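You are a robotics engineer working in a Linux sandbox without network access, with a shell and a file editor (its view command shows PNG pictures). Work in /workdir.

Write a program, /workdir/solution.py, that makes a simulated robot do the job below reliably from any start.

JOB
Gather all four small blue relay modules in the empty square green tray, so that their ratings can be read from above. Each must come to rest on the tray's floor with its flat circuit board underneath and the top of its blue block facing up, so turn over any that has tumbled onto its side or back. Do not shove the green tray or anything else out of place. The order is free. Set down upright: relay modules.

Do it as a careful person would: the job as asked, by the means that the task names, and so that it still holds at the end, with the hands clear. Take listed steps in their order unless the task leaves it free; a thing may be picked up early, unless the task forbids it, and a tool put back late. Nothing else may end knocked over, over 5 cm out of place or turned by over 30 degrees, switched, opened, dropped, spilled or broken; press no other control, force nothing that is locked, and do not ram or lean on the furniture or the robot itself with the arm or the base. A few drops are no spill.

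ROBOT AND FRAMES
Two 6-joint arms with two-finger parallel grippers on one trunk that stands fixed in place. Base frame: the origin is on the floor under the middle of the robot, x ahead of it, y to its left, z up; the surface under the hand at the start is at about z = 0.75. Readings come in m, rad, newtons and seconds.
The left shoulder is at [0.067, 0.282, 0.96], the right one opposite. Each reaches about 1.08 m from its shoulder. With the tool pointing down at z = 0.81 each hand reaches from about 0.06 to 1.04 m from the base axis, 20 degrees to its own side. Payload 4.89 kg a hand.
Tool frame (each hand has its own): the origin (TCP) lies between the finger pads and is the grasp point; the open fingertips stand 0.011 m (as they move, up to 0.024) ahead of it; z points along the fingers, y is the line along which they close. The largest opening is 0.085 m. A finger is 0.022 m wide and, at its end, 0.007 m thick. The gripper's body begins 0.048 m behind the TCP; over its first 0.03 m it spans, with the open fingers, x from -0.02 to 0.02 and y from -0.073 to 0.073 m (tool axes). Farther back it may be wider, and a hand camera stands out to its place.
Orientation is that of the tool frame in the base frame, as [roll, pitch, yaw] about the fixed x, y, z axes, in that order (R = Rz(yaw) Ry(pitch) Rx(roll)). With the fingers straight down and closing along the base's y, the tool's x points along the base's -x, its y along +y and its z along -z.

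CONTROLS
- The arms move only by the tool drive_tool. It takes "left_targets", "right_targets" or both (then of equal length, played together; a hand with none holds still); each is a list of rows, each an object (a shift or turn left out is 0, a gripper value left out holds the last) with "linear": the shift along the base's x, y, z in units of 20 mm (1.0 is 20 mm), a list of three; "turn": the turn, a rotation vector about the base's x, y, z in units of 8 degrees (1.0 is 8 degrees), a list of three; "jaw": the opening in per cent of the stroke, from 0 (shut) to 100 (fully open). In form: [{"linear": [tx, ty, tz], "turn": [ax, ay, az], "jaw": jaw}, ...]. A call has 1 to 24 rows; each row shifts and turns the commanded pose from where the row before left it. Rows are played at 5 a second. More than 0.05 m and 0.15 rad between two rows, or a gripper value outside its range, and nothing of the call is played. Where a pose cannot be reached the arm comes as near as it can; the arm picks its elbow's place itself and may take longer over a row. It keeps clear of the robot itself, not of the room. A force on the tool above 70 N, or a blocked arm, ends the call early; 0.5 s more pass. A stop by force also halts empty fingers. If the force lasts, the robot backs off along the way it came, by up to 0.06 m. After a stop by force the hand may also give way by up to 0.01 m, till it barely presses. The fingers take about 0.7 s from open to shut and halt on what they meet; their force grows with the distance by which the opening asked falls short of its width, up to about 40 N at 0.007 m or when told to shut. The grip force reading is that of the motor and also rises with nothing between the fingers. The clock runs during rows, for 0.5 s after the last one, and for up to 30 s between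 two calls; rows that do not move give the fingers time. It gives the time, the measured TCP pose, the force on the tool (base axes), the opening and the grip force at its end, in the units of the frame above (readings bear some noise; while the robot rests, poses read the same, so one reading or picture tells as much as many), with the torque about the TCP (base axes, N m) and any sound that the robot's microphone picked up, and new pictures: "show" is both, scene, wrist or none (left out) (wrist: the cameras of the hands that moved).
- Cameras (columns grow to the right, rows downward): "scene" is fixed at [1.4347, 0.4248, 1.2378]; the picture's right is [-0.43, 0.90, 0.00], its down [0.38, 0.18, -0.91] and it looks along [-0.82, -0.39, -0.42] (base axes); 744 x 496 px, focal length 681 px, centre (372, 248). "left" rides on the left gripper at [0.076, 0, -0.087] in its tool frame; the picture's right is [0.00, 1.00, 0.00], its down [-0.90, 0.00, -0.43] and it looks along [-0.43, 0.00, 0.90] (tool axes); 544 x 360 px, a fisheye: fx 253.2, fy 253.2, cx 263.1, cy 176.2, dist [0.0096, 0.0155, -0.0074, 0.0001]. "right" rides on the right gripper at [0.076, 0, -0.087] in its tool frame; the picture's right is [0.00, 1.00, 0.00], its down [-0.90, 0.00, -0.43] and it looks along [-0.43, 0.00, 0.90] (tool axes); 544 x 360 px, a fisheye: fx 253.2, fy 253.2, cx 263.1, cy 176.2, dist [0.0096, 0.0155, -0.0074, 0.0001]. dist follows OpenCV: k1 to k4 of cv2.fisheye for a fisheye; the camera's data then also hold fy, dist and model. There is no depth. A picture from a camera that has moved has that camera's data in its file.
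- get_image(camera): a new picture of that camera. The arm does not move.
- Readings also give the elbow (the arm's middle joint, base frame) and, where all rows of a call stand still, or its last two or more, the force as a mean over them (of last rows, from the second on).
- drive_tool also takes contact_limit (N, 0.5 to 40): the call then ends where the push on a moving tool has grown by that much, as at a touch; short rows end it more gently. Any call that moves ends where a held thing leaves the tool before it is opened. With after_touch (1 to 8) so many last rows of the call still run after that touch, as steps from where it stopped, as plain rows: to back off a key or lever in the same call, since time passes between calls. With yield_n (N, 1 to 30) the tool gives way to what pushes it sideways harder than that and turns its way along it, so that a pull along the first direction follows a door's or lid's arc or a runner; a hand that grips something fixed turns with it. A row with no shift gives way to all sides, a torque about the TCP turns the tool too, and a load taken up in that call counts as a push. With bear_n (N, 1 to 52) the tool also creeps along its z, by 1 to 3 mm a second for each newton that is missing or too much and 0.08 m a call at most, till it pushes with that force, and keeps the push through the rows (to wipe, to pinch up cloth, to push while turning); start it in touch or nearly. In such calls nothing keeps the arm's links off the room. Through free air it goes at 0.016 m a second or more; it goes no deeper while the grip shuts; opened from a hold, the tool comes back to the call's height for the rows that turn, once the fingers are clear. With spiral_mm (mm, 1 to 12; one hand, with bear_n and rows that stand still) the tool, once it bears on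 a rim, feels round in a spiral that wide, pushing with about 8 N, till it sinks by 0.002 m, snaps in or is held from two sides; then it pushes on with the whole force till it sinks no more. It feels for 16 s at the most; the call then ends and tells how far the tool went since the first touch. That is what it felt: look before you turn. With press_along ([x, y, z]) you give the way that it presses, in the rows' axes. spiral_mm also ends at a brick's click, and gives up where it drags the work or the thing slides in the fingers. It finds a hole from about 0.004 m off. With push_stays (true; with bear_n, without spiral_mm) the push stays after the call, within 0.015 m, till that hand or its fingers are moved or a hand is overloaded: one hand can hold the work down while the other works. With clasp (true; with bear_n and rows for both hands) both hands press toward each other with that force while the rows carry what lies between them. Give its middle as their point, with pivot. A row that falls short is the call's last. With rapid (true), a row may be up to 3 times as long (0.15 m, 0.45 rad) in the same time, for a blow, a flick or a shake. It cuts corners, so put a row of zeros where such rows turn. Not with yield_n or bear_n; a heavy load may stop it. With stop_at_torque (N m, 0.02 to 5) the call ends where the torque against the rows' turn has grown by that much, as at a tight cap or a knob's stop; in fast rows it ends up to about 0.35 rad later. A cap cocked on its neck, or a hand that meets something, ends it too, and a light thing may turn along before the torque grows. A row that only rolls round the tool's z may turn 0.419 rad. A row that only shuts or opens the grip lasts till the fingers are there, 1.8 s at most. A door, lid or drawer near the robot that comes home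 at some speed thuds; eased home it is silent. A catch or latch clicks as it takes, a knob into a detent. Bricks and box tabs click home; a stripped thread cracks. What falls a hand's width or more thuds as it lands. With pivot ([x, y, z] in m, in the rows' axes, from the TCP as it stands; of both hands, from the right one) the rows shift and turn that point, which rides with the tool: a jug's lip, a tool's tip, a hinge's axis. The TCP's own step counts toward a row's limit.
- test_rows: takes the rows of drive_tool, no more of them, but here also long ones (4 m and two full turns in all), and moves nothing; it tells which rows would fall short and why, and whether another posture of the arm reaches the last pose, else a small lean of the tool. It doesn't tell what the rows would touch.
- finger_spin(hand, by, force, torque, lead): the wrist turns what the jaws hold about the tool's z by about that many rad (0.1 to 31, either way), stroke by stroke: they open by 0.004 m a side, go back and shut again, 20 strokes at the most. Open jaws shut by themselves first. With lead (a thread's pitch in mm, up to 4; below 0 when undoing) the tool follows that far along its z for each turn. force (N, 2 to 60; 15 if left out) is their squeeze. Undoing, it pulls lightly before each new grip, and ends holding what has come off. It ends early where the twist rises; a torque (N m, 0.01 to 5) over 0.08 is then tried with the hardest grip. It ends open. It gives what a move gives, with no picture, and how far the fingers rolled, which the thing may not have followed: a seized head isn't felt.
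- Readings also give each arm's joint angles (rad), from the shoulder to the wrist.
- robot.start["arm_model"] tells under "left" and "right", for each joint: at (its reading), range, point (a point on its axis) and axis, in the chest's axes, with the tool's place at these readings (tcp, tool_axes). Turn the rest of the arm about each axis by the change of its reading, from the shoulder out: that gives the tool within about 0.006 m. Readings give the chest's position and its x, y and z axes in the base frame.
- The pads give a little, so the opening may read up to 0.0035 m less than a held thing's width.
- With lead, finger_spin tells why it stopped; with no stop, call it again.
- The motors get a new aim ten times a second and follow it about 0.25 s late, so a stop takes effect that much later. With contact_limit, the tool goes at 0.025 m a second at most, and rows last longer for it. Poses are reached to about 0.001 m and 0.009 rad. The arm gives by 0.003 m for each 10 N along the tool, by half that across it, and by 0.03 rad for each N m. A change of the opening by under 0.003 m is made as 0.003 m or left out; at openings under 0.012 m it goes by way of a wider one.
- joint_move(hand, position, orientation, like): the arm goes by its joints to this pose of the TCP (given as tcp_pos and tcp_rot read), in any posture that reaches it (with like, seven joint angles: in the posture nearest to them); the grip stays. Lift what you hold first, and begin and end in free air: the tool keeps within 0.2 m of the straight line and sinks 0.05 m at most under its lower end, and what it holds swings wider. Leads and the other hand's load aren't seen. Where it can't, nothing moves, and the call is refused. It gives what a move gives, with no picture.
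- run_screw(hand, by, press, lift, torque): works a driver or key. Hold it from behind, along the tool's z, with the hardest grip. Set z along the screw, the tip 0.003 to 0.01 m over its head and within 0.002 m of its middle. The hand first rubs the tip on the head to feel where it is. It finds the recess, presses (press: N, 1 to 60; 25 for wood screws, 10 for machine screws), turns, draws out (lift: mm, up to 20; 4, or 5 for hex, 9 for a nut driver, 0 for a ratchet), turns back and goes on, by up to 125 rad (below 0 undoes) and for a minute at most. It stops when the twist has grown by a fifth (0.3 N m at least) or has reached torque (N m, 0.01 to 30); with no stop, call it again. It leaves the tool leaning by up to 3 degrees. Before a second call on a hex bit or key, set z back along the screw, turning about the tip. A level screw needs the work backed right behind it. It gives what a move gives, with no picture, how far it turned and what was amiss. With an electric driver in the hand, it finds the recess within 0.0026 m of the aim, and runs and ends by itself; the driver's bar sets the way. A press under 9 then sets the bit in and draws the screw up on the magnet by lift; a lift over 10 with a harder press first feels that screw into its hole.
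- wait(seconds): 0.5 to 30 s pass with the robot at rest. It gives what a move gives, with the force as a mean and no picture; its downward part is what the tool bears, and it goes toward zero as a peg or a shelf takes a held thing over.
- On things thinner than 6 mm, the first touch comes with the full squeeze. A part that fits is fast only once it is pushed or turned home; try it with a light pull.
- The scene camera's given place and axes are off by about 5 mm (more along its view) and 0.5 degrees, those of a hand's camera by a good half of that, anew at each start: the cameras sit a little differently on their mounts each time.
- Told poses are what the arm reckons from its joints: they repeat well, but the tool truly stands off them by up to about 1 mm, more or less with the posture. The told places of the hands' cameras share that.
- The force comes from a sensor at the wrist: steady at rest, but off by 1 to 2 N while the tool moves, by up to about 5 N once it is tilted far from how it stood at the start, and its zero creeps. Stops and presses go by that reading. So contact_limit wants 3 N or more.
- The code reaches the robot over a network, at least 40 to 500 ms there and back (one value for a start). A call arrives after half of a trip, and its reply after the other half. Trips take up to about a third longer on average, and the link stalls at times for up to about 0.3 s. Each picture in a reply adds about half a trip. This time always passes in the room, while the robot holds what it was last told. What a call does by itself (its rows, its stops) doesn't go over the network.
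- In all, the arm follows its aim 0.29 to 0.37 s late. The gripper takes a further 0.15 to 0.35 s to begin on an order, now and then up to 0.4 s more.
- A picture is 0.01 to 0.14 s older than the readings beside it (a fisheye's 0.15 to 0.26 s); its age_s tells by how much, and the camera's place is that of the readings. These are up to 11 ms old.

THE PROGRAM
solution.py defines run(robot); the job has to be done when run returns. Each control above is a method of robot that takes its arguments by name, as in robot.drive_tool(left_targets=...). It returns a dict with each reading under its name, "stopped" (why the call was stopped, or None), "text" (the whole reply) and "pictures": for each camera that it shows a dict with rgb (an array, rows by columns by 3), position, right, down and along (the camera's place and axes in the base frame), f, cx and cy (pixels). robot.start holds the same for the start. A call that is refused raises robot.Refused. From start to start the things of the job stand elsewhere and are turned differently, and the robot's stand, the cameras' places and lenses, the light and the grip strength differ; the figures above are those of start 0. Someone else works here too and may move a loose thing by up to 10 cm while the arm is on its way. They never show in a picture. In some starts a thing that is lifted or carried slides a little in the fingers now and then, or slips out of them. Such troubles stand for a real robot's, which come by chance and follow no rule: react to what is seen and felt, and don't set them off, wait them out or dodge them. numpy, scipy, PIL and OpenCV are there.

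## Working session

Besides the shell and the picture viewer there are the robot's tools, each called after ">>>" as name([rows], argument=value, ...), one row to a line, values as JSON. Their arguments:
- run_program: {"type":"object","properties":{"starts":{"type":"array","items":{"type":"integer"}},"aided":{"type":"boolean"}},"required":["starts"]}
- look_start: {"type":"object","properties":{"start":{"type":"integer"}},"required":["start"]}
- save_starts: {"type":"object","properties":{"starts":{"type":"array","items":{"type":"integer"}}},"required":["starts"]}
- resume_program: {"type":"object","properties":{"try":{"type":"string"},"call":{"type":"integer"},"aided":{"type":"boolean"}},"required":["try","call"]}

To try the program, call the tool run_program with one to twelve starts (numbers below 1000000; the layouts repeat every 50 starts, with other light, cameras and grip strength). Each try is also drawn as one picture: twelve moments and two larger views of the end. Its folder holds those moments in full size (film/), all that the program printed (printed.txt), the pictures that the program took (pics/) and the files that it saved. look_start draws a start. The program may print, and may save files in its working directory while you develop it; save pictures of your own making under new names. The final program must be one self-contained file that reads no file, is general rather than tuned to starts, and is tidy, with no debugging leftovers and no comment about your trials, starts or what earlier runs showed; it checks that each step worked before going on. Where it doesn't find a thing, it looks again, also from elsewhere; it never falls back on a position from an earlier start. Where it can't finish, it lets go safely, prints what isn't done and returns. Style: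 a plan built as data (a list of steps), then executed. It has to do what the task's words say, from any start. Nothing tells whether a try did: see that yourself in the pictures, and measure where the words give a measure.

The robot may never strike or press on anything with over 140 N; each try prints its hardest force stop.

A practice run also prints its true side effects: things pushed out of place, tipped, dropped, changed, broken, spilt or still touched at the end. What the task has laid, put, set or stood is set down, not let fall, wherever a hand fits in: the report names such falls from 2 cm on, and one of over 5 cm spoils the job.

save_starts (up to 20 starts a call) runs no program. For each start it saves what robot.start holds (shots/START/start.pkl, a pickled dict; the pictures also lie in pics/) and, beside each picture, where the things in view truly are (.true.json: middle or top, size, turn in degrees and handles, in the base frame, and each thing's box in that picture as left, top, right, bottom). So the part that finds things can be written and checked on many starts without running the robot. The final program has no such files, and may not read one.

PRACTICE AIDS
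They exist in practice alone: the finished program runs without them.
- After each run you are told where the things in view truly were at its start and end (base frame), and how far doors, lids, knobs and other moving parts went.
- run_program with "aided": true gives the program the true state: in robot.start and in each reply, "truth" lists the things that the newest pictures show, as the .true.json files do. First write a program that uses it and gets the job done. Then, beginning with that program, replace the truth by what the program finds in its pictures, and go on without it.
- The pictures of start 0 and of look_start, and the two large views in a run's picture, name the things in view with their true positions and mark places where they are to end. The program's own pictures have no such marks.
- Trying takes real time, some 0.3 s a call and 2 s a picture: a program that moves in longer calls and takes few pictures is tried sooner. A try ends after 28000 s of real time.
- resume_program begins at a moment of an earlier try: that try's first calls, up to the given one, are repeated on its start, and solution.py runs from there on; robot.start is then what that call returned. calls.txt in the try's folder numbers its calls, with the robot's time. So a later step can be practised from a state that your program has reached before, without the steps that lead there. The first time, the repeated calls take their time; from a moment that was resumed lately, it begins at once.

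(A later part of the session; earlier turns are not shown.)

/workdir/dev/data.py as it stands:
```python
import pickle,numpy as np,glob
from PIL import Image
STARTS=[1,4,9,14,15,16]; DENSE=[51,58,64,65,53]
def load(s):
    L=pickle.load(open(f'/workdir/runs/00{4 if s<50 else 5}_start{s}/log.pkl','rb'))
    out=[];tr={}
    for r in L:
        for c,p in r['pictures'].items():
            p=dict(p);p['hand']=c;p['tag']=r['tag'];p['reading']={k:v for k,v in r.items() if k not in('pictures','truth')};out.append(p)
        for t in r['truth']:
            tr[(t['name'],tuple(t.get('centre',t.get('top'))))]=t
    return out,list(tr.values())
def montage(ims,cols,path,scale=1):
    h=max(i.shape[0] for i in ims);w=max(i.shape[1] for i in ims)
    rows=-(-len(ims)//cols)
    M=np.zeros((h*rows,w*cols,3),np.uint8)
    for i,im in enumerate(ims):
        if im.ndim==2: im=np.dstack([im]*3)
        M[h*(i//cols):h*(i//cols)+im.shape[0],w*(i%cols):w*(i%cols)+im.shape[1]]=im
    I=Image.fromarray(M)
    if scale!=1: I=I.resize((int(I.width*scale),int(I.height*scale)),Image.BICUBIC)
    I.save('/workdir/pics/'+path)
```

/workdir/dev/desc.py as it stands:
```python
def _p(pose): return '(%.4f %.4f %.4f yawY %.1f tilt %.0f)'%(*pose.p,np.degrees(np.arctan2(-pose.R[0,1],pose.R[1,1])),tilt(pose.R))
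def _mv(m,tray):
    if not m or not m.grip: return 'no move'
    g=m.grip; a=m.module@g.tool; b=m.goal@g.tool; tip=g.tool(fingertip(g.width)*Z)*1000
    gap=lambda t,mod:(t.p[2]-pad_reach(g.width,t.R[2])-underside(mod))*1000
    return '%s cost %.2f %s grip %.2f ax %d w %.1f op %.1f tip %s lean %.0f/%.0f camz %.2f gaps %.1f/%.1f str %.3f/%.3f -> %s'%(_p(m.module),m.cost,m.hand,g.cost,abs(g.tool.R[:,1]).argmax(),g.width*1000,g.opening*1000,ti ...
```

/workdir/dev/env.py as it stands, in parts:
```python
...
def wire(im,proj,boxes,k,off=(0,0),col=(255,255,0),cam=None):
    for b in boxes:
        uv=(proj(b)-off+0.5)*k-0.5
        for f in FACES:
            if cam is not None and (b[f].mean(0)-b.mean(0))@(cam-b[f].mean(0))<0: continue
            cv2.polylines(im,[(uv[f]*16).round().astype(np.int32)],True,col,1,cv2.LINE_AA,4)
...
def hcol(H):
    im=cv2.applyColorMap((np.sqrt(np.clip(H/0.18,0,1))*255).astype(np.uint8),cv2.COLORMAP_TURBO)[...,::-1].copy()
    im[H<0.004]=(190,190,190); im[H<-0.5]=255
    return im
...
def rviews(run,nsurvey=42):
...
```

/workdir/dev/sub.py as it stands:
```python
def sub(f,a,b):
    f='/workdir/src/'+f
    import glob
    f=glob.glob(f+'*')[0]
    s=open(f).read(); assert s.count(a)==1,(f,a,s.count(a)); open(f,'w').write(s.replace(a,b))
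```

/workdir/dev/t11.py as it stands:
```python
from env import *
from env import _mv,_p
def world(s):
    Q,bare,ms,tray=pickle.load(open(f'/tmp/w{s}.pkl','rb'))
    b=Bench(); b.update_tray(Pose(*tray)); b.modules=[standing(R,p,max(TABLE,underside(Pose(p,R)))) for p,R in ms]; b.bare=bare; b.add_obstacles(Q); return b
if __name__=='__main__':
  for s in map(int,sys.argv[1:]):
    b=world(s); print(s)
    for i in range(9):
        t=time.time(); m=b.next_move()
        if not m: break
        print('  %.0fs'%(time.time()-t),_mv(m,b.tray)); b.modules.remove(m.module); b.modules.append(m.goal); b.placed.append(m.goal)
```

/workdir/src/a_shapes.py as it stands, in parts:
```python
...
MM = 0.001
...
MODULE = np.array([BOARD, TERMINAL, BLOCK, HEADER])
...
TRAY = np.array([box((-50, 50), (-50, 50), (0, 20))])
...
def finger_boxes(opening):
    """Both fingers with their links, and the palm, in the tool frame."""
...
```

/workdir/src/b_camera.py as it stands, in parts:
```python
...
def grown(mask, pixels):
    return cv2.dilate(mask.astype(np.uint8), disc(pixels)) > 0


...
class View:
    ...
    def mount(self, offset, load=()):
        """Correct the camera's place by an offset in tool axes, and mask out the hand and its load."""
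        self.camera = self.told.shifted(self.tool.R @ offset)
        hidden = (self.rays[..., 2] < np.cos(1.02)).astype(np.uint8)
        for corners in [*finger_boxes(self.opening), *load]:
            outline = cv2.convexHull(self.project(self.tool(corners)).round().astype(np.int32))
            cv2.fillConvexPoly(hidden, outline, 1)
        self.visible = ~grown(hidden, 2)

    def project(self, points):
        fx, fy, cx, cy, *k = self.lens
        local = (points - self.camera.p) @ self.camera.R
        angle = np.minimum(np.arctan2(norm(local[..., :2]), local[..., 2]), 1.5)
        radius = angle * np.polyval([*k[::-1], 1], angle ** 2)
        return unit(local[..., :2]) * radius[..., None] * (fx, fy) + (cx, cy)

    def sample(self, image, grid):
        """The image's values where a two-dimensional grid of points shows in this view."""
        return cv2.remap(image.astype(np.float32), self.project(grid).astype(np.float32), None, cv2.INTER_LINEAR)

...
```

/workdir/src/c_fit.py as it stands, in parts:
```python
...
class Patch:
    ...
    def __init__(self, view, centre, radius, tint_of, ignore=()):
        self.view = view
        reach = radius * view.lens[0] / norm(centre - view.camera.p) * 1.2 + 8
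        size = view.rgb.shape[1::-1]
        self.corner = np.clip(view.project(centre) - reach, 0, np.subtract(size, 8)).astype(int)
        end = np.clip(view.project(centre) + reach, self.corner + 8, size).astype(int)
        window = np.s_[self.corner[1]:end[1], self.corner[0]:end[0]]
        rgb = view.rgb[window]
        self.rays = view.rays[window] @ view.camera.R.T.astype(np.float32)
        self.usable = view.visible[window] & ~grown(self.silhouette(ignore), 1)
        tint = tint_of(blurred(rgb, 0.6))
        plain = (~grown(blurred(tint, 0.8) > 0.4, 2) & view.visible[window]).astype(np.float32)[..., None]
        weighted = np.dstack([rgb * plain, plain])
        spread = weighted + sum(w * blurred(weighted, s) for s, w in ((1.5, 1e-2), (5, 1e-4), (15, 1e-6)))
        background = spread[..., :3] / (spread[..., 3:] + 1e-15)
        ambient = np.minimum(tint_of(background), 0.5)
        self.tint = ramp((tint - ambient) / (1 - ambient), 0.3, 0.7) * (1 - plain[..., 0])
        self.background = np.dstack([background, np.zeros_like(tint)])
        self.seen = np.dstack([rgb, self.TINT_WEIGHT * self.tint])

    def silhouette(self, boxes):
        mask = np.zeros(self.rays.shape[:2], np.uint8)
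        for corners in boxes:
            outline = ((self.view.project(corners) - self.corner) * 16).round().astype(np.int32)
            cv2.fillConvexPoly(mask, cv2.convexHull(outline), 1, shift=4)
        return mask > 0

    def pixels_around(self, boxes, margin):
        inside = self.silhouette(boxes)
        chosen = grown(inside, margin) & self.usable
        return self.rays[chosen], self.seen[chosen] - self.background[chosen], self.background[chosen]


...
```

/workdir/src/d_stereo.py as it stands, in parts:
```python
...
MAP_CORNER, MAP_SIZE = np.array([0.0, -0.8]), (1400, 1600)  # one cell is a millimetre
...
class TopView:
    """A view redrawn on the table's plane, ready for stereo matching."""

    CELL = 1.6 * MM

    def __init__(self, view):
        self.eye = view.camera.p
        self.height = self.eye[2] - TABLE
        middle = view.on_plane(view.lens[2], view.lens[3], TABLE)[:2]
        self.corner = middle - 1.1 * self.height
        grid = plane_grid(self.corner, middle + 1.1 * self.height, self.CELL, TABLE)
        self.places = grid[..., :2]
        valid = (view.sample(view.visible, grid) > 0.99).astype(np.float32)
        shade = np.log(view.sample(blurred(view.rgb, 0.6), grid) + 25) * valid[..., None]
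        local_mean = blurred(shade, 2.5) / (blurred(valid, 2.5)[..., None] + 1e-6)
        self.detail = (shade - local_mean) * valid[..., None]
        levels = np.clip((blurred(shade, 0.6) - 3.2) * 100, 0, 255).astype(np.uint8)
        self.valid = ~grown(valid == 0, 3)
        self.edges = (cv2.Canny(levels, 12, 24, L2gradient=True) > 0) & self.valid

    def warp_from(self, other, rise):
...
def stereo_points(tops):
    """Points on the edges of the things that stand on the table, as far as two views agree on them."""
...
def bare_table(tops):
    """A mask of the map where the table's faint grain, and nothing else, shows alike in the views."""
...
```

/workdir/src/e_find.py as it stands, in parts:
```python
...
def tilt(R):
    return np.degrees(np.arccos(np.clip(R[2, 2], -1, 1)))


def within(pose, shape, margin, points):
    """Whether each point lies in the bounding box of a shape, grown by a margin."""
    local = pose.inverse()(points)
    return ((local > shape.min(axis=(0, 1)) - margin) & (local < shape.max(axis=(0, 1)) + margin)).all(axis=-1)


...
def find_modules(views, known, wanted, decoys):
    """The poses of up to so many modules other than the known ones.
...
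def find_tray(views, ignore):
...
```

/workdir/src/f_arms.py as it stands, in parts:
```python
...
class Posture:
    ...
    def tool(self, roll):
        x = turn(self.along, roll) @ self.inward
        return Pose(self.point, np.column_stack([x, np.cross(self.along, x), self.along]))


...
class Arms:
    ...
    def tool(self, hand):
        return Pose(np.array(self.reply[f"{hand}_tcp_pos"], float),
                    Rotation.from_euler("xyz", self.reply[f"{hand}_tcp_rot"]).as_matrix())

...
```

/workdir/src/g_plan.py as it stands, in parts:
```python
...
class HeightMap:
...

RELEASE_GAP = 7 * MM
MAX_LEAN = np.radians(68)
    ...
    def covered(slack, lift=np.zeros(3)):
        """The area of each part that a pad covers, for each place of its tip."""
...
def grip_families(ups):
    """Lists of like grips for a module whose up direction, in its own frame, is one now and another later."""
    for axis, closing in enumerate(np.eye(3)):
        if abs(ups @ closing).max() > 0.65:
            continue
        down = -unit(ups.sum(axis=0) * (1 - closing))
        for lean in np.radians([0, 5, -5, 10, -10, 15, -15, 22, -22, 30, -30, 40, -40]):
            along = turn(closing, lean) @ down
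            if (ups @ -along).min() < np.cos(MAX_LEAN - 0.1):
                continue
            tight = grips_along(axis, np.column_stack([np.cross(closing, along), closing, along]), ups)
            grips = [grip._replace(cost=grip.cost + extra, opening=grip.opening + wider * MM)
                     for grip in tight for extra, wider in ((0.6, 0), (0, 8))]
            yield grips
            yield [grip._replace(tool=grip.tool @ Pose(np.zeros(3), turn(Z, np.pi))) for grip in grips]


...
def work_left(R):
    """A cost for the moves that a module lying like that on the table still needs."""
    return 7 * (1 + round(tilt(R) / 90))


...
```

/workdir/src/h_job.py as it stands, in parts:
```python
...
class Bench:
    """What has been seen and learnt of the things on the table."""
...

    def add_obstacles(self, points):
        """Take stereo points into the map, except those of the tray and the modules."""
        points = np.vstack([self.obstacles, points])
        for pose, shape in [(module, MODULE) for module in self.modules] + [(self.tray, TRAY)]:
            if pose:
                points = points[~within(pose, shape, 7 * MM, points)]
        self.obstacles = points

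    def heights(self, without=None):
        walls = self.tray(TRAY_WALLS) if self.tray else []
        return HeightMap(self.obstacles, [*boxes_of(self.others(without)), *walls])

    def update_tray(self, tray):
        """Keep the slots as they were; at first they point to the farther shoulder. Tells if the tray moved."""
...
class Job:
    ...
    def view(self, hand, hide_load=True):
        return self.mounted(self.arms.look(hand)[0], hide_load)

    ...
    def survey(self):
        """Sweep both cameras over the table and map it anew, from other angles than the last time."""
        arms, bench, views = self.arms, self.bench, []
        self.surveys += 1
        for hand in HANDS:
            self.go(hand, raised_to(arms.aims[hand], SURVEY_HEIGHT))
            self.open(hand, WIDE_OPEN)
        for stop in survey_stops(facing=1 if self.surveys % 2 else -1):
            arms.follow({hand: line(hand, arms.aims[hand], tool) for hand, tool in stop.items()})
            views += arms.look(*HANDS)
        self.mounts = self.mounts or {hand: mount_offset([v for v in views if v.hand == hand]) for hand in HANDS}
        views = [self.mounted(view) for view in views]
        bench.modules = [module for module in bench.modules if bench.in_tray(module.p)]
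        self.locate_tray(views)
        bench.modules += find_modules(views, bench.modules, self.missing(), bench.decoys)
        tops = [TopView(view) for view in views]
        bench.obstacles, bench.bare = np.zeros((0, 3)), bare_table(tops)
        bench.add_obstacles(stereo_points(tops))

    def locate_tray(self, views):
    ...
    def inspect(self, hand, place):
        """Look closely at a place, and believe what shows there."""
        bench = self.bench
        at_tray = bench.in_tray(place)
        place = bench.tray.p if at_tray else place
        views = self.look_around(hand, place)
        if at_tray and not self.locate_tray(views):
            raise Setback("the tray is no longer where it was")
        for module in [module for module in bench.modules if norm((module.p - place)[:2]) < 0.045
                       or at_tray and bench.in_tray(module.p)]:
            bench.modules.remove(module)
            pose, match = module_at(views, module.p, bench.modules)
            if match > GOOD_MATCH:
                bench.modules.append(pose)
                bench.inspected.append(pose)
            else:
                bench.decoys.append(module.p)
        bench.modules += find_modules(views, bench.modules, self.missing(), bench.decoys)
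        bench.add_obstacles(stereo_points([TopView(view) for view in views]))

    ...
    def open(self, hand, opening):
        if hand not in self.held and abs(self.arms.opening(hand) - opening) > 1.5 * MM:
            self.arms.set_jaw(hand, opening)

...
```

```bash
cd /workdir/dev && python - <<'E'
from sub import sub
sub('g_','covered(1.5 * MM) > 0','covered(2 * MM) > 0')
sub('g_','''        cost = 3 * np.exp(-np.sqrt(area) / (6 * MM)) + sum(map(floor_cost, gaps))
''','''        shallow = max(1 - np.sqrt(surely[i, j] @ (1, 0.4, 1)) / (13 * MM), 0)
        cost = 24 * shallow ** 2 + 2 * np.exp(-np.sqrt(area) / (3 * MM)) + sum(map(floor_cost, gaps))
''')
sub('g_','crowding + 0.7 * np.sqrt(np.hypot(dx, dy) / MM) + 2 * quarter, pose','crowding + np.interp(np.hypot(dx, dy) / MM + 15 * quarter, (0, 2, 6, 40), (0, 1, 8, 10)), pose')
sub('g_','(8, 8, 18, 22)','(7, 7, 18, 22)')
E
(OMP_NUM_THREADS=1 python t11.py 51 64 15 >o1 2>&1 &  OMP_NUM_THREADS=1 python t11.py 59 110 66 >o2 2>&1; wait); cat o1 o2
cat > t12.py <<'E'
from env import *
from t11 import world
def hcrop(H,c,r=70,k=3,boxes=()):
    u=((c[:2]-MAP_CORNER)/MM).astype(int)-r
    im=hcol(H.levels[u[1]:u[1]+2*r,u[0]:u[0]+2*r,0]*MM); im=cv2.resize(im,None,fx=k,fy=k,interpolation=cv2.INTER_NEAREST)
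    wire(im,lambda p:(p[:,:2]-MAP_CORNER)/MM,boxes,k,u,(0,0,0)); return im.transpose(1,0,2)
if __name__=='__main__':
  ims=[]
  for s,idx in ((51,(1,2)),(64,(0,3)),(15,(2,3)),(59,(1,3)),(110,(1,3)),(66,(1,3))):
    b=world(s)
    for i in idx: m=b.modules[i]; ims.append(hcrop(b.heights(m),m.p,60,3,m(MODULE)))
  montage(ims,4,'a.png')
E
python t12.py
```

```text
51
  9s (0.6613 -0.0687 0.7591 yawY 31.8 tilt 0) cost 2.88 left grip 0.03 ax 0 w 15.0 op 30.0 tip [ 0.   2.7 -2.2] lean 5/5 camz -0.09 gaps 5.5/5.5 str 0.641/0.586 -> (-0.0180 0.0222 0.0107 yawY 180.0 tilt 0)
  7s (0.7027 0.2622 0.7595 yawY 166.7 tilt 0) cost 3.83 left grip 1.20 ax 0 w 15.0 op 30.0 tip [ 0.  13.3 -0.5] lean 22/22 camz -0.37 gaps 4.0/4.0 str 0.557/0.558 -> (-0.0180 -0.0222 0.0107 yawY 0.0 tilt 0)
  5s (0.8767 -0.2840 0.7620 yawY -50.3 tilt 0) cost 4.99 right grip 0.77 ax 0 w 15.0 op 22.0 tip [ 0.   2.  -2.2] lean 10/10 camz -0.17 gaps 4.6/4.6 str 0.681/0.699 -> (0.0180 0.0222 0.0107 yawY 0.0 tilt 0)
  3s (0.6408 -0.0399 0.7581 yawY -23.7 tilt 94) cost 17.77 right grip 0.89 ax 1 w 30.3 op 59.5 tip [-3.6 -2.7  6.9] lean 5/5 camz -0.09 gaps 3.0/3.0 str 0.565/0.386 -> (0.5250 -0.1700 0.7581 yawY -0.0 tilt 94)
  1s (0.5250 -0.1700 0.7581 yawY -0.0 tilt 94) cost 15.62 left grip 5.26 ax 1 w 30.3 op 45.3 tip [ 4.3 -2.7 -0.7] lean 57/37 camz 0.84 gaps 3.2/1.3 str 0.564/0.507 -> (0.5250 -0.1700 0.7587 yawY 150.0 tilt 0)
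  2s (0.5250 -0.1700 0.7587 yawY 150.0 tilt 0) cost 2.12 right grip 0.02 ax 0 w 15.0 op 30.0 tip [ 0.   3.  -2.5] lean 0/0 camz 0.00 gaps 6.2/6.2 str 0.413/0.696 -> (0.0180 -0.0222 0.0107 yawY 180.0 tilt 0)
64
  7s (0.3810 -0.0963 0.7587 yawY -63.3 tilt 0) cost 2.22 right grip 0.75 ax 0 w 15.0 op 22.0 tip [ 0.   5.1 -1.2] lean 15/15 camz -0.26 gaps 4.6/4.6 str 0.277/0.633 -> (-0.0180 -0.0222 0.0107 yawY -0.0 tilt 0)
  6s (0.8765 -0.2833 0.7616 yawY -50.9 tilt 0) cost 3.89 right grip 1.43 ax 0 w 15.0 op 30.0 tip [ 0.  -7.5 -4. ] lean 0/0 camz 0.00 gaps 4.7/4.7 str 0.713/0.736 -> (0.0180 0.0222 0.0107 yawY -0.0 tilt 0)
  4s (1.0425 0.3268 0.7622 yawY -101.8 tilt 0) cost 7.02 left grip 1.53 ax 0 w 15.0 op 30.0 tip [ 0.  13.   3.1] lean 40/40 camz -0.64 gaps 4.7/4.7 str 0.743/0.680 -> (0.0160 -0.0222 0.0107 yawY 180.0 tilt 0)
  2s (0.6417 -0.0252 0.7586 yawY 40.5 tilt 94) cost 16.99 left grip 5.13 ax 1 w 30.3 op 45.3 tip [ 3.1 -2.7  0.2] lean 57/37 camz 0.84 gaps 1.9/2.2 str 0.614/0.507 -> (0.5250 -0.1850 0.7587 yawY 120.0 tilt 0)
  2s (0.5250 -0.1850 0.7587 yawY 120.0 tilt 0) cost 4.23 right grip 0.02 ax 0 w 15.0 op 30.0 tip [ 0.   3.  -2.5] lean 0/0 camz 0.00 gaps 6.2/6.2 str 0.405/0.736 -> (-0.0180 0.0202 0.0107 yawY 180.0 tilt 0)
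15
  9s (0.3101 -0.0246 0.7598 yawY -18.5 tilt 0) cost 0.67 left grip 0.02 ax 0 w 15.0 op 30.0 tip [ 0.   3.  -2.5] lean 0/0 camz 0.00 gaps 6.2/6.2 str 0.395/0.482 -> (-0.0180 -0.0222 0.0107 yawY 180.0 tilt 0)
  7s (0.5712 0.0454 0.7589 yawY 40.5 tilt 94) cost 17.55 left grip 0.89 ax 1 w 30.3 op 59.5 tip [-3.6 -2.7  6.9] lean 5/5 camz -0.09 gaps 3.0/3.0 str 0.519/0.511 -> (0.5400 -0.0200 0.7581 yawY -30.0 tilt 94)
  5s (0.5400 -0.0200 0.7581 yawY -30.0 tilt 94) cost 15.57 right grip 5.26 ax 1 w 30.3 op 45.3 tip [ 4.3 -2.7 -0.7] lean 57/37 camz 0.84 gaps 3.2/1.3 str 0.481/0.411 -> (0.5400 -0.0200 0.7587 yawY 180.0 tilt 0)
  6s (0.5400 -0.0200 0.7587 yawY 180.0 tilt 0) cost 0.81 left grip 0.03 ax 0 w 15.0 op 30.0 tip [ 0.   3.3 -2.2] lean 5/5 camz -0.09 gaps 5.5/5.5 str 0.527/0.492 -> (-0.0180 0.0222 0.0107 yawY -0.0 tilt 0)
  4s (0.7781 0.1134 0.7598 yawY -38.5 tilt 0) cost 11.24 left grip 1.83 ax 1 w 30.3 op 37.3 tip [ 0.5 -2.7 -0.3] lean 22/22 camz -0.37 gaps 4.3/4.3 str 0.578/0.422 -> (0.6750 0.2950 0.7587 yawY -0.0 tilt 0)
  4s (0.6750 0.2950 0.7587 yawY -0.0 tilt 0) cost 1.51 left grip 0.02 ax 0 w 15.0 op 30.0 tip [ 0.   3.  -2.5] lean 0/0 camz 0.00 gaps 6.2/6.2 str 0.516/0.535 -> (0.0180 0.0222 0.0107 yawY -0.0 tilt 0)
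  2s (0.8062 -0.2115 0.7616 yawY -50.7 tilt 0) cost 12.67 right grip 5.94 ax 0 w 15.0 op 22.0 tip [ 0.  -2.5  1.5] lean 30/30 camz -0.50 gaps 4.7/4.7 str 0.548/0.566 -> (0.0180 -0.0222 0.0107 yawY -0.0 tilt 0)
59
  9s (0.7593 0.0018 0.7587 yawY 94.5 tilt 0) cost 1.54 left grip 0.62 ax 0 w 15.0 op 22.0 tip [ 0.   3.  -2.5] lean 0/0 camz 0.00 gaps 6.2/6.2 str 0.704/0.627 -> (0.0180 0.0222 0.0107 yawY 180.0 tilt 0)
  7s (0.4945 -0.1418 0.7587 yawY 108.5 tilt 0) cost 2.86 right grip 0.02 ax 0 w 15.0 op 30.0 tip [ 0.   3.  -2.5] lean 0/0 camz 0.00 gaps 6.2/6.2 str 0.400/0.703 -> (0.0180 -0.0222 0.0107 yawY -0.0 tilt 0)
  4s (0.8778 -0.2839 0.7624 yawY -50.7 tilt 0) cost 4.97 right grip 1.77 ax 0 w 15.0 op 22.0 tip [ 0.  -1.  -1.3] lean 15/15 camz -0.26 gaps 4.5/4.5 str 0.660/0.627 -> (-0.0180 -0.0222 0.0107 yawY -0.0 tilt 0)
  3s (0.6504 -0.0092 0.7581 yawY -20.2 tilt 94) cost 16.50 left grip 0.58 ax 1 w 39.0 op 54.0 tip [-2.4  0.   1.2] lean 0/0 camz 0.00 gaps 5.6/5.6 str 0.619/0.608 -> (0.7500 0.2200 0.7581 yawY -0.0 tilt 94)
  1s (0.7500 0.2200 0.7581 yawY -0.0 tilt 94) cost 16.92 left grip 5.11 ax 1 w 39.0 op 54.0 tip [ 0.4  0.  -0.6] lean 42/52 camz -0.67 gaps 1.2/-0.5 str 0.466/0.484 -> (0.7500 0.2200 0.7587 yawY 120.0 tilt 0)
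  2s (0.7500 0.2200 0.7587 yawY 120.0 tilt 0) cost 2.19 left grip 0.02 ax 0 w 15.0 op 30.0 tip [ 0.   3.  -2.5] lean 0/0 camz 0.00 gaps 6.2/6.2 str 0.607/0.593 -> (-0.0180 0.0222 0.0107 yawY 180.0 tilt 0)
110
  8s (0.9846 0.3521 0.7587 yawY 51.8 tilt 0) cost 1.12 left grip 0.13 ax 0 w 15.0 op 30.0 tip [ 0.   0.8 -1.3] lean 15/15 camz -0.26 gaps 4.6/4.6 str 0.762/0.538 -> (-0.0180 0.0222 0.0107 yawY 180.0 tilt 0)
  7s (0.5663 -0.0579 0.7587 yawY 55.8 tilt 0) cost 3.01 left grip 0.08 ax 0 w 15.0 op 30.0 tip [ 0.  6. -4.] lean 0/0 camz 0.00 gaps 4.7/4.7 str 0.580/0.585 -> (0.0180 -0.0222 0.0107 yawY 0.0 tilt 0)
  5s (0.8776 -0.2119 0.7619 yawY -51.6 tilt 0) cost 7.89 right grip 0.92 ax 0 w 15.0 op 30.0 tip [ 0.  -4.1 -3.4] lean 5/5 camz -0.09 gaps 4.4/4.4 str 0.710/0.764 -> (0.0180 0.0222 0.0107 yawY 0.0 tilt 0)
  3s (0.6423 0.0466 0.7581 yawY 40.8 tilt 94) cost 16.32 left grip 0.31 ax 2 w 16.0 op 31.0 tip [-2.5 16.5  0.3] lean 4/4 camz -0.00 gaps 4.5/4.5 str 0.560/0.576 -> (0.7500 0.3100 0.7581 yawY 90.0 tilt 94)
  1s (0.7500 0.3100 0.7581 yawY 90.0 tilt 94) cost 16.53 left grip 5.64 ax 1 w 30.3 op 45.3 tip [ 3.4 -2.7  0.3] lean 52/42 camz 0.79 gaps 2.8/1.6 str 0.656/0.434 -> (0.7500 0.3100 0.7587 yawY 180.0 tilt 0)
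  2s (0.7500 0.3100 0.7587 yawY 180.0 tilt 0) cost 5.29 left grip 0.02 ax 0 w 15.0 op 30.0 tip [ 0.   3.  -2.5] lean 0/0 camz 0.00 gaps 6.2/6.2 str 0.590/0.550 -> (-0.0180 -0.0222 0.0107 yawY 0.0 tilt 0)
66
  9s (0.6265 0.0592 0.7587 yawY 32.5 tilt 0) cost 0.83 left grip 0.02 ax 0 w 15.0 op 30.0 tip [ 0.   3.  -2.5] lean 0/0 camz 0.00 gaps 6.2/6.2 str 0.559/0.516 -> (0.0180 -0.0222 0.0107 yawY 180.0 tilt 0)
  7s (0.5440 0.2139 0.7587 yawY 111.6 tilt 0) cost 7.45 left grip 3.84 ax 0 w 15.0 op 22.0 tip [ 0.   8.9 -0.4] lean 22/22 camz -0.37 gaps 4.2/4.2 str 0.340/0.461 -> (-0.0180 0.0222 0.0107 yawY 180.0 tilt 0)
  5s (0.5704 0.0453 0.7581 yawY 41.4 tilt 94) cost 15.78 left grip 5.26 ax 1 w 30.3 op 45.3 tip [ 4.3 -2.7 -0.7] lean 57/37 camz 0.84 gaps 3.2/1.3 str 0.518/0.386 -> (0.6900 0.2950 0.7587 yawY 180.0 tilt 0)
  4s (0.6900 0.2950 0.7587 yawY 180.0 tilt 0) cost 1.52 left grip 0.03 ax 0 w 15.0 op 30.0 tip [ 0.   3.3 -2.2] lean 5/5 camz 0.09 gaps 5.5/5.5 str 0.528/0.491 -> (-0.0180 -0.0222 0.0107 yawY 180.0 tilt 0)
  2s (0.8064 -0.2122 0.7613 yawY -51.0 tilt 0) cost 11.23 right grip 4.13 ax 0 w 15.0 op 22.0 tip [  0.  -10.5  -4. ] lean 0/0 camz 0.00 gaps 4.7/4.7 str 0.656/0.728 -> (0.0180 0.0222 0.0107 yawY 0.0 tilt 0)
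```

View /workdir/pics/a.png

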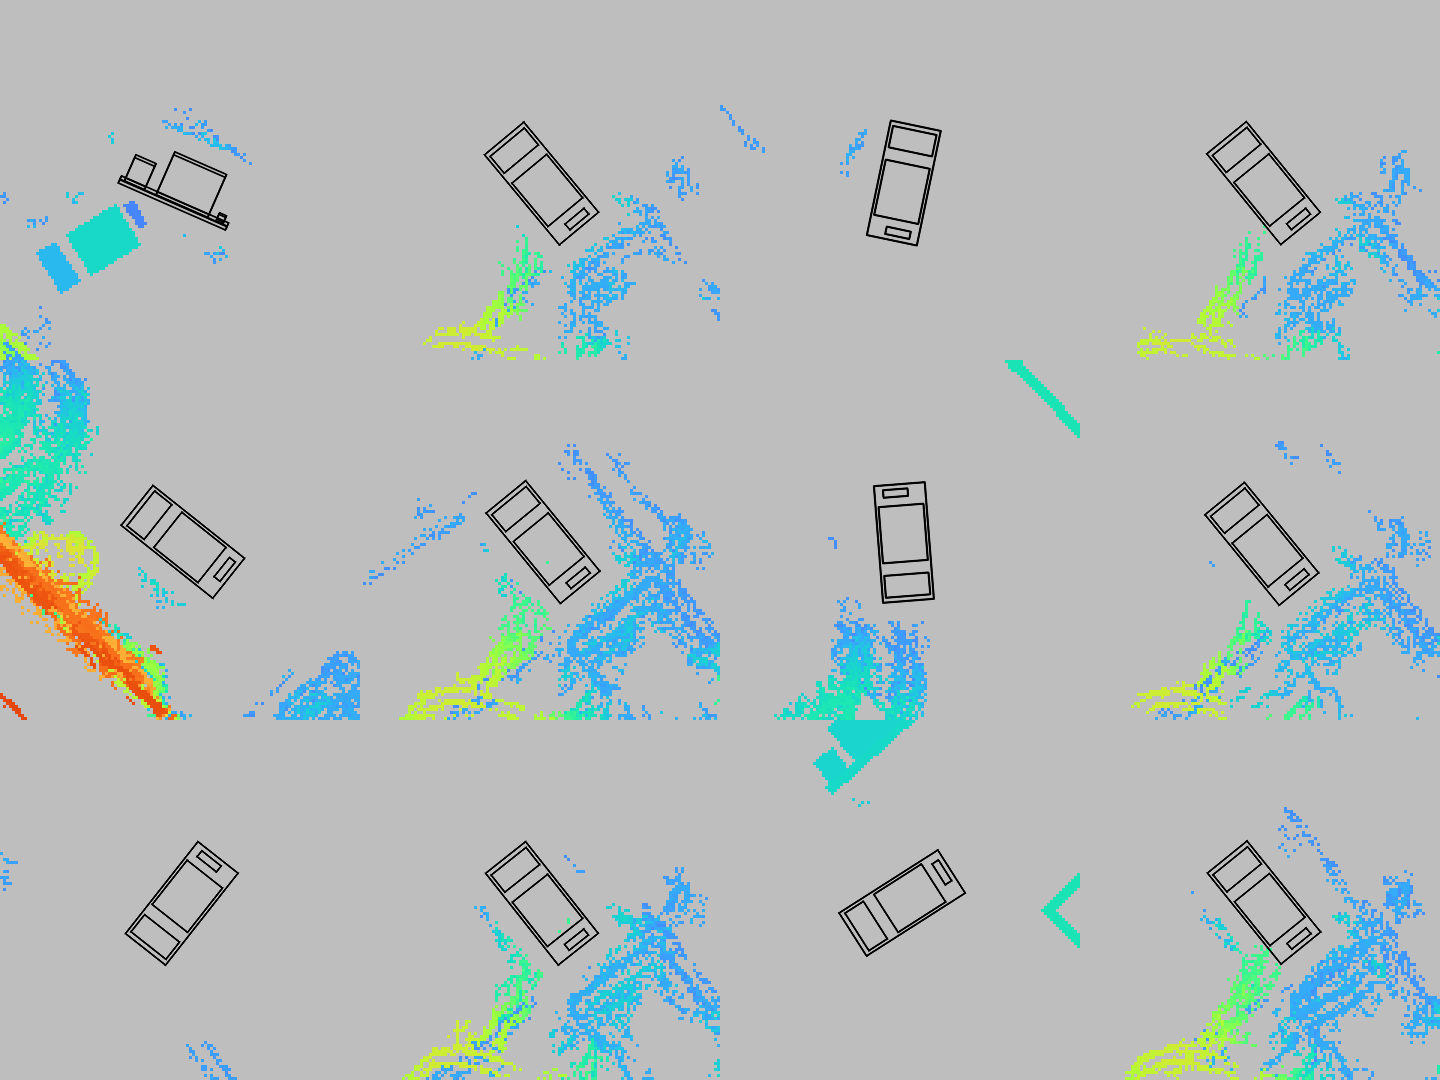

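```bash
cd /workdir/dev && python - <<'E'
from sub import sub
sub('d_','''    """A view redrawn on the table's plane, ready for stereo matching."""''','''    """A view redrawn on the table's plane, ready for stereo matching of all but the known boxes."""''')
sub('d_','def __init__(self, view):','def __init__(self, view, known):')
sub('d_','''        self.edges = (cv2.Canny(levels, 12, 24, L2gradient=True) > 0) & self.valid
''','''        explained = grown(view.sample(view.silhouette(known), grid) > 0.5, 3)
        self.edges = (cv2.Canny(levels, 12, 24, L2gradient=True) > 0) & self.valid & ~explained
''')
sub('b_','''        hidden = (self.rays[..., 2] < np.cos(1.02)).astype(np.uint8)
        for corners in [*finger_boxes(self.opening), *load]:
            outline = cv2.convexHull(self.project(self.tool(corners)).round().astype(np.int32))
            cv2.fillConvexPoly(hidden, outline, 1)
        self.visible = ~grown(hidden, 2)
''','''        hand = self.silhouette([self.tool(corners) for corners in [*finger_boxes(self.opening), *load]])
        self.visible = ~grown(hand | (self.rays[..., 2] < np.cos(1.02)), 2)

    def silhouette(self, boxes):
        mask = np.zeros(self.rays.shape[:2], np.uint8)
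        for corners in boxes:
            outline = cv2.convexHull((self.project(corners) * 16).round().astype(np.int32))
            cv2.fillConvexPoly(mask, outline, 1, shift=4)
        return mask > 0
''')
s=open('/workdir/src/c_fit.py').read()
a=s.index('        mask = np.zeros(self.rays.shape[:2], np.uint8)'); b=s.index('    def pixels_around')
s=s[:a]+'        return self.view.silhouette(boxes)[self.window]\n\n'+s[b:]
s=s.replace('window = np.s_[','window = self.window = np.s_[')
open('/workdir/src/c_fit.py','w').write(s)
sub('g_','(7, 7, 18, 22)','(6, 6, 18, 22)')
sub('g_','RELEASE_GAP = 7','RELEASE_GAP = 6')
sub('g_','((0.6, 0), (0, 8))','((0.9, 1), (0, 9))')
sub('g_','7 * (1 + round(tilt(R) / 90))','7 + 12 * round(tilt(R) / 90)')
sub('g_','(6,))','(10,))')
sub('h_','''    def add_obstacles(self, points):
        """Take stereo points into the map, except those of the tray and the modules."""
        points = np.vstack([self.obstacles, points])
        for pose, shape in [(module, MODULE) for module in self.modules] + [(self.tray, TRAY)]:
            if pose:
                points = points[~within(pose, shape, 7 * MM, points)]
        self.obstacles = points
''','''    def map_from(self, views, anew):
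        """Map all that stands on the table, other than the tray and the modules."""
        known = [(module, MODULE) for module in self.modules] + ([(self.tray, TRAY)] if self.tray else [])
        tops = [TopView(view, [corners for pose, shape in known for corners in pose(shape)]) for view in views]
        if anew:
            self.obstacles, self.bare = np.zeros((0, 3)), bare_table(tops)
        self.obstacles = np.vstack([self.obstacles, stereo_points(tops)])
        for pose, shape in known:
            self.obstacles = self.obstacles[~within(pose, shape, 7 * MM, self.obstacles)]
''')
sub('h_','''        tops = [TopView(view) for view in views]
        bench.obstacles, bench.bare = np.zeros((0, 3)), bare_table(tops)
        bench.add_obstacles(stereo_points(tops))
''','''        bench.map_from(views, anew=True)
''')
sub('h_','bench.add_obstacles(stereo_points([TopView(view) for view in views]))','bench.map_from(views, anew=False)')
E
cat > t10.py <<'E'
from env import *
for s in map(int,sys.argv[1:]):
    V,tr=rviews(f'006_start{s}')
    b=Bench(); b.update_tray(find_tray(V,[])); b.modules=find_modules(V,[],4,[]); b.map_from(V,True)
    pickle.dump((b.obstacles,b.bare,[(m.p,m.R) for m in b.modules],(b.tray.p,b.tray.R)),open(f'/tmp/w{s}.pkl','wb'))
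E
sed -i 's/b.add_obstacles(Q)/b.obstacles=Q/' t11.py
export OMP_NUM_THREADS=1; ( (python t10.py 51 64 15; python t11.py 51 64 15) >o1 2>&1 &  (python t10.py 59 110 66; python t11.py 59 110 66) >o2 2>&1; wait); cat o1 o2 | cut -c1-230 | sed 's/0.0107//; s/yawY//g'; python t12.py
```

```text
51
  7s (0.6613 -0.0686 0.7587  31.9 tilt 0) cost 2.52 left grip 0.02 ax 0 w 15.0 op 30.0 tip [ 0.   3.  -2.5] lean 0/0 camz 0.00 gaps 6.2/6.2 str 0.663/0.580 -> (-0.0180 -0.0222   180.0 tilt 0)
  5s (0.8767 -0.2840 0.7620  -50.3 tilt 0) cost 2.97 right grip 0.92 ax 0 w 15.0 op 30.0 tip [ 0.  -4.1 -3.4] lean 5/5 camz -0.09 gaps 4.4/4.4 str 0.696/0.712 -> (-0.0180 0.0222   0.0 tilt 0)
  3s (0.7027 0.2623 0.7587  166.7 tilt 0) cost 3.51 left grip 0.39 ax 0 w 15.0 op 30.0 tip [ 0.  -2.3 -1.5] lean 15/15 camz -0.26 gaps 4.4/4.4 str 0.555/0.608 -> (0.0180 0.0222   180.0 tilt 0)
  1s (0.6408 -0.0401 0.7581  -23.8 tilt 94) cost 19.21 right grip 6.23 ax 1 w 30.3 op 45.3 tip [ 4.5 -2.7 -0.7] lean 52/42 camz 0.79 gaps 4.0/0.6 str 0.511/0.251 -> (0.5250 -0.1700 0.7587  -150.0 tilt 0)
  2s (0.5250 -0.1700 0.7587  -150.0 tilt 0) cost 1.12 right grip 0.02 ax 0 w 15.0 op 30.0 tip [ 0.   3.  -2.5] lean 0/0 camz 0.00 gaps 6.2/6.2 str 0.415/0.702 -> (0.0180 -0.0222   0.0 tilt 0)
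64
  7s (0.3813 -0.0965 0.7587  -63.3 tilt 0) cost 1.92 right grip 0.92 ax 0 w 15.0 op 22.0 tip [ 0.   3.  -2.5] lean 0/0 camz 0.00 gaps 6.2/6.2 str 0.345/0.699 -> (-0.0180 -0.0222   0.0 tilt 0)
  4s (0.8765 -0.2833 0.7616  -50.9 tilt 0) cost 2.97 right grip 0.92 ax 0 w 15.0 op 30.0 tip [ 0.  -4.1 -3.4] lean 5/5 camz -0.09 gaps 4.4/4.4 str 0.696/0.713 -> (-0.0180 0.0222   0.0 tilt 0)
  3s (1.0425 0.3268 0.7622  -101.8 tilt 0) cost 3.67 left grip 0.35 ax 0 w 15.0 op 30.0 tip [ 0.   5.1 -0.1] lean 22/22 camz -0.37 gaps 4.5/4.5 str 0.790/0.595 -> (0.0180 0.0222   0.0 tilt 0)
  1s (0.6417 -0.0250 0.7581  40.5 tilt 94) cost 17.05 right grip 5.26 ax 1 w 30.3 op 45.3 tip [ 4.3 -2.7 -0.7] lean 57/37 camz 0.84 gaps 3.2/1.3 str 0.428/0.252 -> (0.5250 -0.1850 0.7587  -150.0 tilt 0)
  2s (0.5250 -0.1850 0.7587  -150.0 tilt 0) cost 1.56 right grip 0.02 ax 0 w 15.0 op 30.0 tip [ 0.   3.  -2.5] lean 0/0 camz 0.00 gaps 6.2/6.2 str 0.408/0.703 -> (0.0180 -0.0222   0.0 tilt 0)
15
  7s (0.3096 -0.0243 0.7587  -18.5 tilt 0) cost 0.59 left grip 0.02 ax 0 w 15.0 op 30.0 tip [ 0.   3.  -2.5] lean 0/0 camz 0.00 gaps 6.2/6.2 str 0.395/0.482 -> (-0.0180 -0.0222   180.0 tilt 0)
  6s (0.5710 0.0455 0.7581  40.5 tilt 94) cost 17.58 left grip 5.26 ax 1 w 30.3 op 45.3 tip [ 4.3 -2.7 -0.7] lean 57/37 camz 0.84 gaps 3.2/1.3 str 0.515/0.396 -> (0.5400 -0.0200 0.7587  150.0 tilt 0)
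  7s (0.5400 -0.0200 0.7587  150.0 tilt 0) cost 0.88 right grip 0.02 ax 0 w 15.0 op 30.0 tip [ 0.   3.  -2.5] lean 0/0 camz 0.00 gaps 6.2/6.2 str 0.511/0.690 -> (0.0180 -0.0222   180.0 tilt 0)
  5s (0.8062 -0.2115 0.7616  -50.7 tilt 0) cost 9.84 right grip 6.65 ax 0 w 15.0 op 30.0 tip [ 0.  -7.9  0. ] lean 22/22 camz -0.37 gaps 4.6/4.6 str 0.569/0.634 -> (-0.0180 0.0222   -0.0 tilt 0)
  2s (0.7782 0.1133 0.7587  -38.7 tilt 0) cost 11.43 left grip 1.82 ax 1 w 30.3 op 45.3 tip [-2.2 -2.7 -1.4] lean 22/22 camz -0.37 gaps 3.1/3.1 str 0.575/0.419 -> (0.6750 0.2950 0.7587  -0.0 tilt 0)
  2s (0.6750 0.2950 0.7587  -0.0 tilt 0) cost 0.69 left grip 0.02 ax 0 w 15.0 op 30.0 tip [ 0.   3.  -2.5] lean 0/0 camz 0.00 gaps 6.2/6.2 str 0.516/0.535 -> (0.0180 0.0222   -0.0 tilt 0)
59
  7s (0.7594 0.0017 0.7587  94.4 tilt 0) cost 0.76 left grip 0.02 ax 0 w 15.0 op 30.0 tip [ 0.   3.  -2.5] lean 0/0 camz 0.00 gaps 6.2/6.2 str 0.704/0.578 -> (-0.0180 -0.0222   180.0 tilt 0)
  5s (0.4947 -0.1420 0.7587  108.5 tilt 0) cost 2.39 right grip 0.03 ax 0 w 15.0 op 30.0 tip [ 0.   1.5 -2.5] lean 0/0 camz 0.00 gaps 6.2/6.2 str 0.402/0.699 -> (0.0180 -0.0222   180.0 tilt 0)
  3s (0.8778 -0.2839 0.7624  -50.7 tilt 0) cost 3.00 right grip 0.51 ax 0 w 15.0 op 30.0 tip [ 0.  -4.5 -4. ] lean 0/0 camz 0.00 gaps 4.7/4.7 str 0.717/0.737 -> (-0.0180 0.0222   0.0 tilt 0)
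  1s (0.6504 -0.0094 0.7581  -20.0 tilt 94) cost 16.04 right grip 5.26 ax 1 w 30.3 op 45.3 tip [ 4.3 -2.7 -0.7] lean 57/37 camz 0.84 gaps 3.2/1.3 str 0.535/0.691 -> (0.7500 0.2200 0.7587  -120.0 tilt 0)
  2s (0.7500 0.2200 0.7587  -120.0 tilt 0) cost 0.78 left grip 0.03 ax 0 w 15.0 op 30.0 tip [ 0.   2.7 -2.2] lean 5/5 camz 0.09 gaps 5.5/5.5 str 0.636/0.638 -> (0.0180 0.0222   0.0 tilt 0)
110
  6s (0.5663 -0.0580 0.7587  55.8 tilt 0) cost 0.66 left grip 0.02 ax 0 w 15.0 op 30.0 tip [ 0.   3.  -2.5] lean 0/0 camz 0.00 gaps 6.2/6.2 str 0.584/0.566 -> (-0.0180 0.0222   180.0 tilt 0)
  4s (0.9846 0.3521 0.7587  51.8 tilt 0) cost 1.06 left grip 0.13 ax 0 w 15.0 op 30.0 tip [ 0.   0.8 -1.3] lean 15/15 camz -0.26 gaps 4.6/4.6 str 0.762/0.558 -> (0.0180 -0.0222   180.0 tilt 0)
  3s (0.6423 0.0465 0.7581  40.7 tilt 94) cost 16.12 left grip 5.64 ax 1 w 30.3 op 45.3 tip [ 3.4 -2.7  0.3] lean 52/42 camz 0.79 gaps 2.8/1.6 str 0.558/0.434 -> (0.7500 0.3100 0.7587  180.0 tilt 0)
  4s (0.7500 0.3100 0.7587  180.0 tilt 0) cost 1.18 left grip 0.02 ax 0 w 15.0 op 30.0 tip [ 0.   3.  -2.5] lean 0/0 camz 0.00 gaps 6.2/6.2 str 0.590/0.550 -> (-0.0180 -0.0222   -0.0 tilt 0)
  2s (0.8776 -0.2119 0.7619  -51.6 tilt 0) cost 5.22 right grip 0.92 ax 0 w 15.0 op 30.0 tip [ 0.  -4.1 -3.4] lean 5/5 camz -0.09 gaps 4.4/4.4 str 0.710/0.764 -> (0.0180 0.0222   -0.0 tilt 0)
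66
  8s (0.6265 0.0592 0.7587  32.6 tilt 0) cost 0.65 left grip 0.02 ax 0 w 15.0 op 30.0 tip [ 0.   3.  -2.5] lean 0/0 camz 0.00 gaps 6.2/6.2 str 0.559/0.482 -> (-0.0180 -0.0222   180.0 tilt 0)
  6s (0.5706 0.0453 0.7581  41.3 tilt 94) cost 15.79 left grip 5.26 ax 1 w 30.3 op 45.3 tip [ 4.3 -2.7 -0.7] lean 57/37 camz 0.84 gaps 3.2/1.3 str 0.518/0.386 -> (0.6900 0.2950 0.7587  180.0 tilt 0)
  7s (0.6900 0.2950 0.7587  180.0 tilt 0) cost 0.68 left grip 0.02 ax 0 w 15.0 op 30.0 tip [ 0.   3.  -2.5] lean 0/0 camz 0.00 gaps 6.2/6.2 str 0.532/0.499 -> (-0.0180 0.0222   180.0 tilt 0)
  5s (0.5439 0.2140 0.7587  111.6 tilt 0) cost 4.69 left grip 2.33 ax 0 w 15.0 op 22.0 tip [ 0.  -7.5 -4. ] lean 0/0 camz 0.00 gaps 4.7/4.7 str 0.419/0.520 -> (0.0180 -0.0222   180.0 tilt 0)
  2s (0.8064 -0.2122 0.7613  -51.0 tilt 0) cost 10.21 right grip 5.25 ax 0 w 15.0 op 22.0 tip [ 0.  -4.8  0.2] lean 22/22 camz -0.37 gaps 4.8/4.8 str 0.572/0.637 -> (0.0180 0.0222   -0.0 tilt 0)
```

View /workdir/pics/a.png

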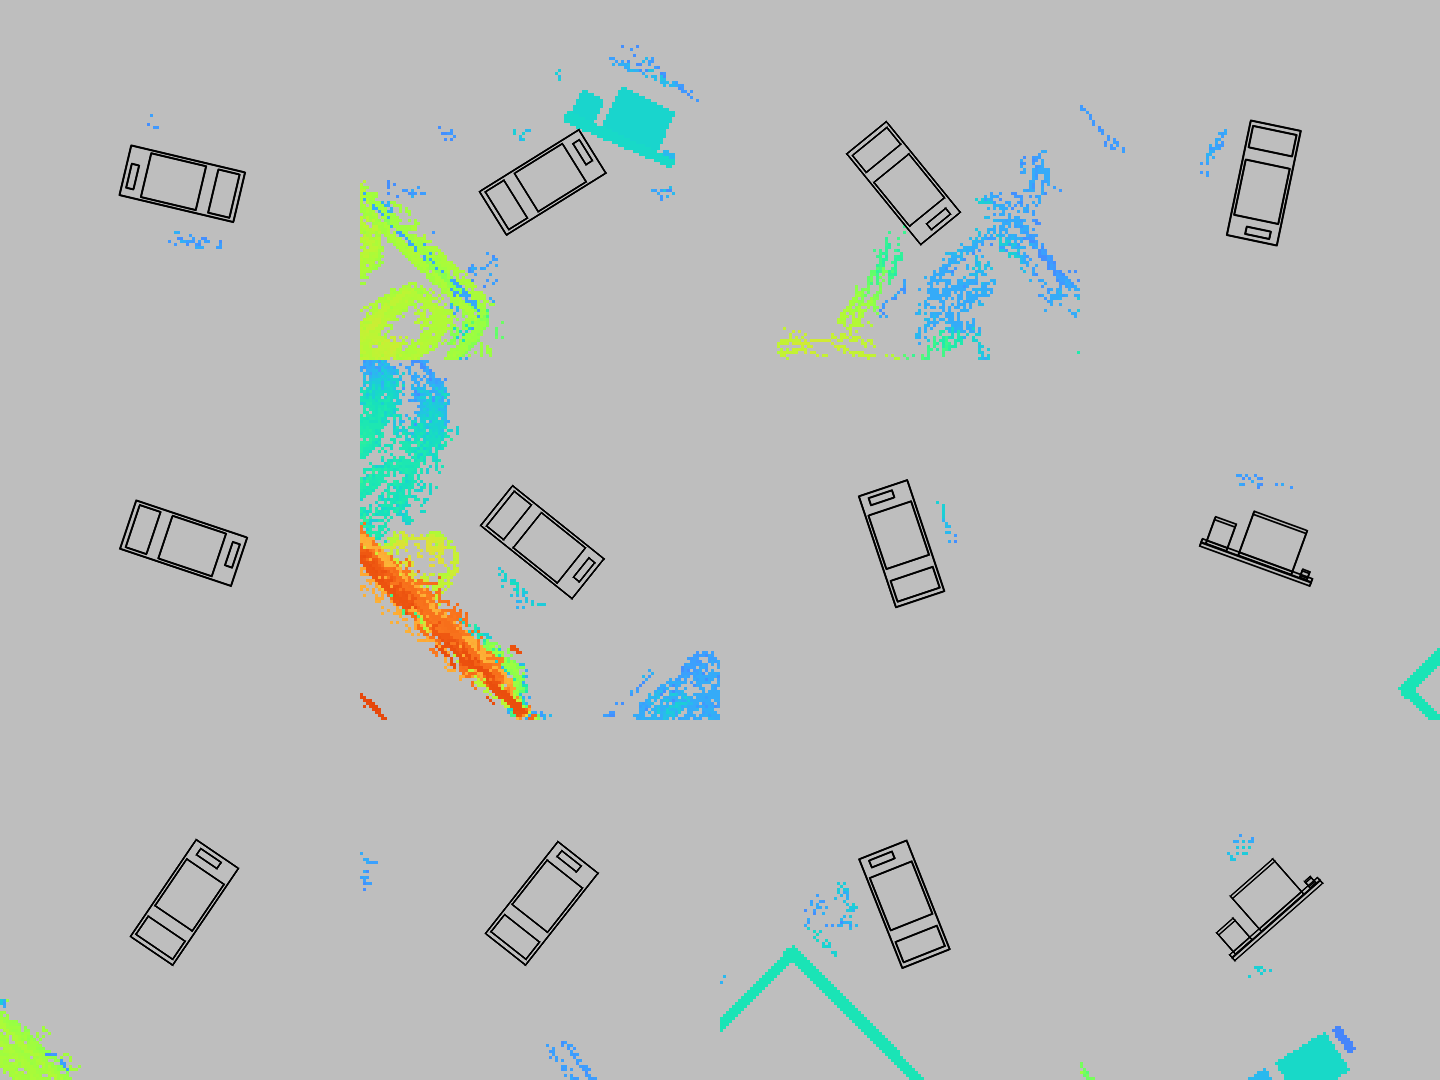

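```bash
cd /workdir/dev && python - <<'E'
from sub import sub
sub('d_','''        explained = grown(view.sample(view.silhouette(known), grid) > 0.5, 3)
''','')
sub('d_',' & self.valid & ~explained',' & self.valid')
sub('d_','view.sample(view.visible, grid) > 0.99','view.sample(view.visible & ~grown(view.silhouette(known), 4), grid) > 0.99')
E
sed -i 's/((51,(1,2)).*):/((51,(1,2)),(64,(0,3)),(15,(0,3)),(59,(1,3)),(110,(0,3)),(66,(0,1))):/' t12.py
export OMP_NUM_THREADS=1; ( (python t10.py 51 64 15) >o1 2>&1 &  (python t10.py 59 110 66) >o2 2>&1; wait); cat o1 o2; python t12.py
```

```text
(no output)
```

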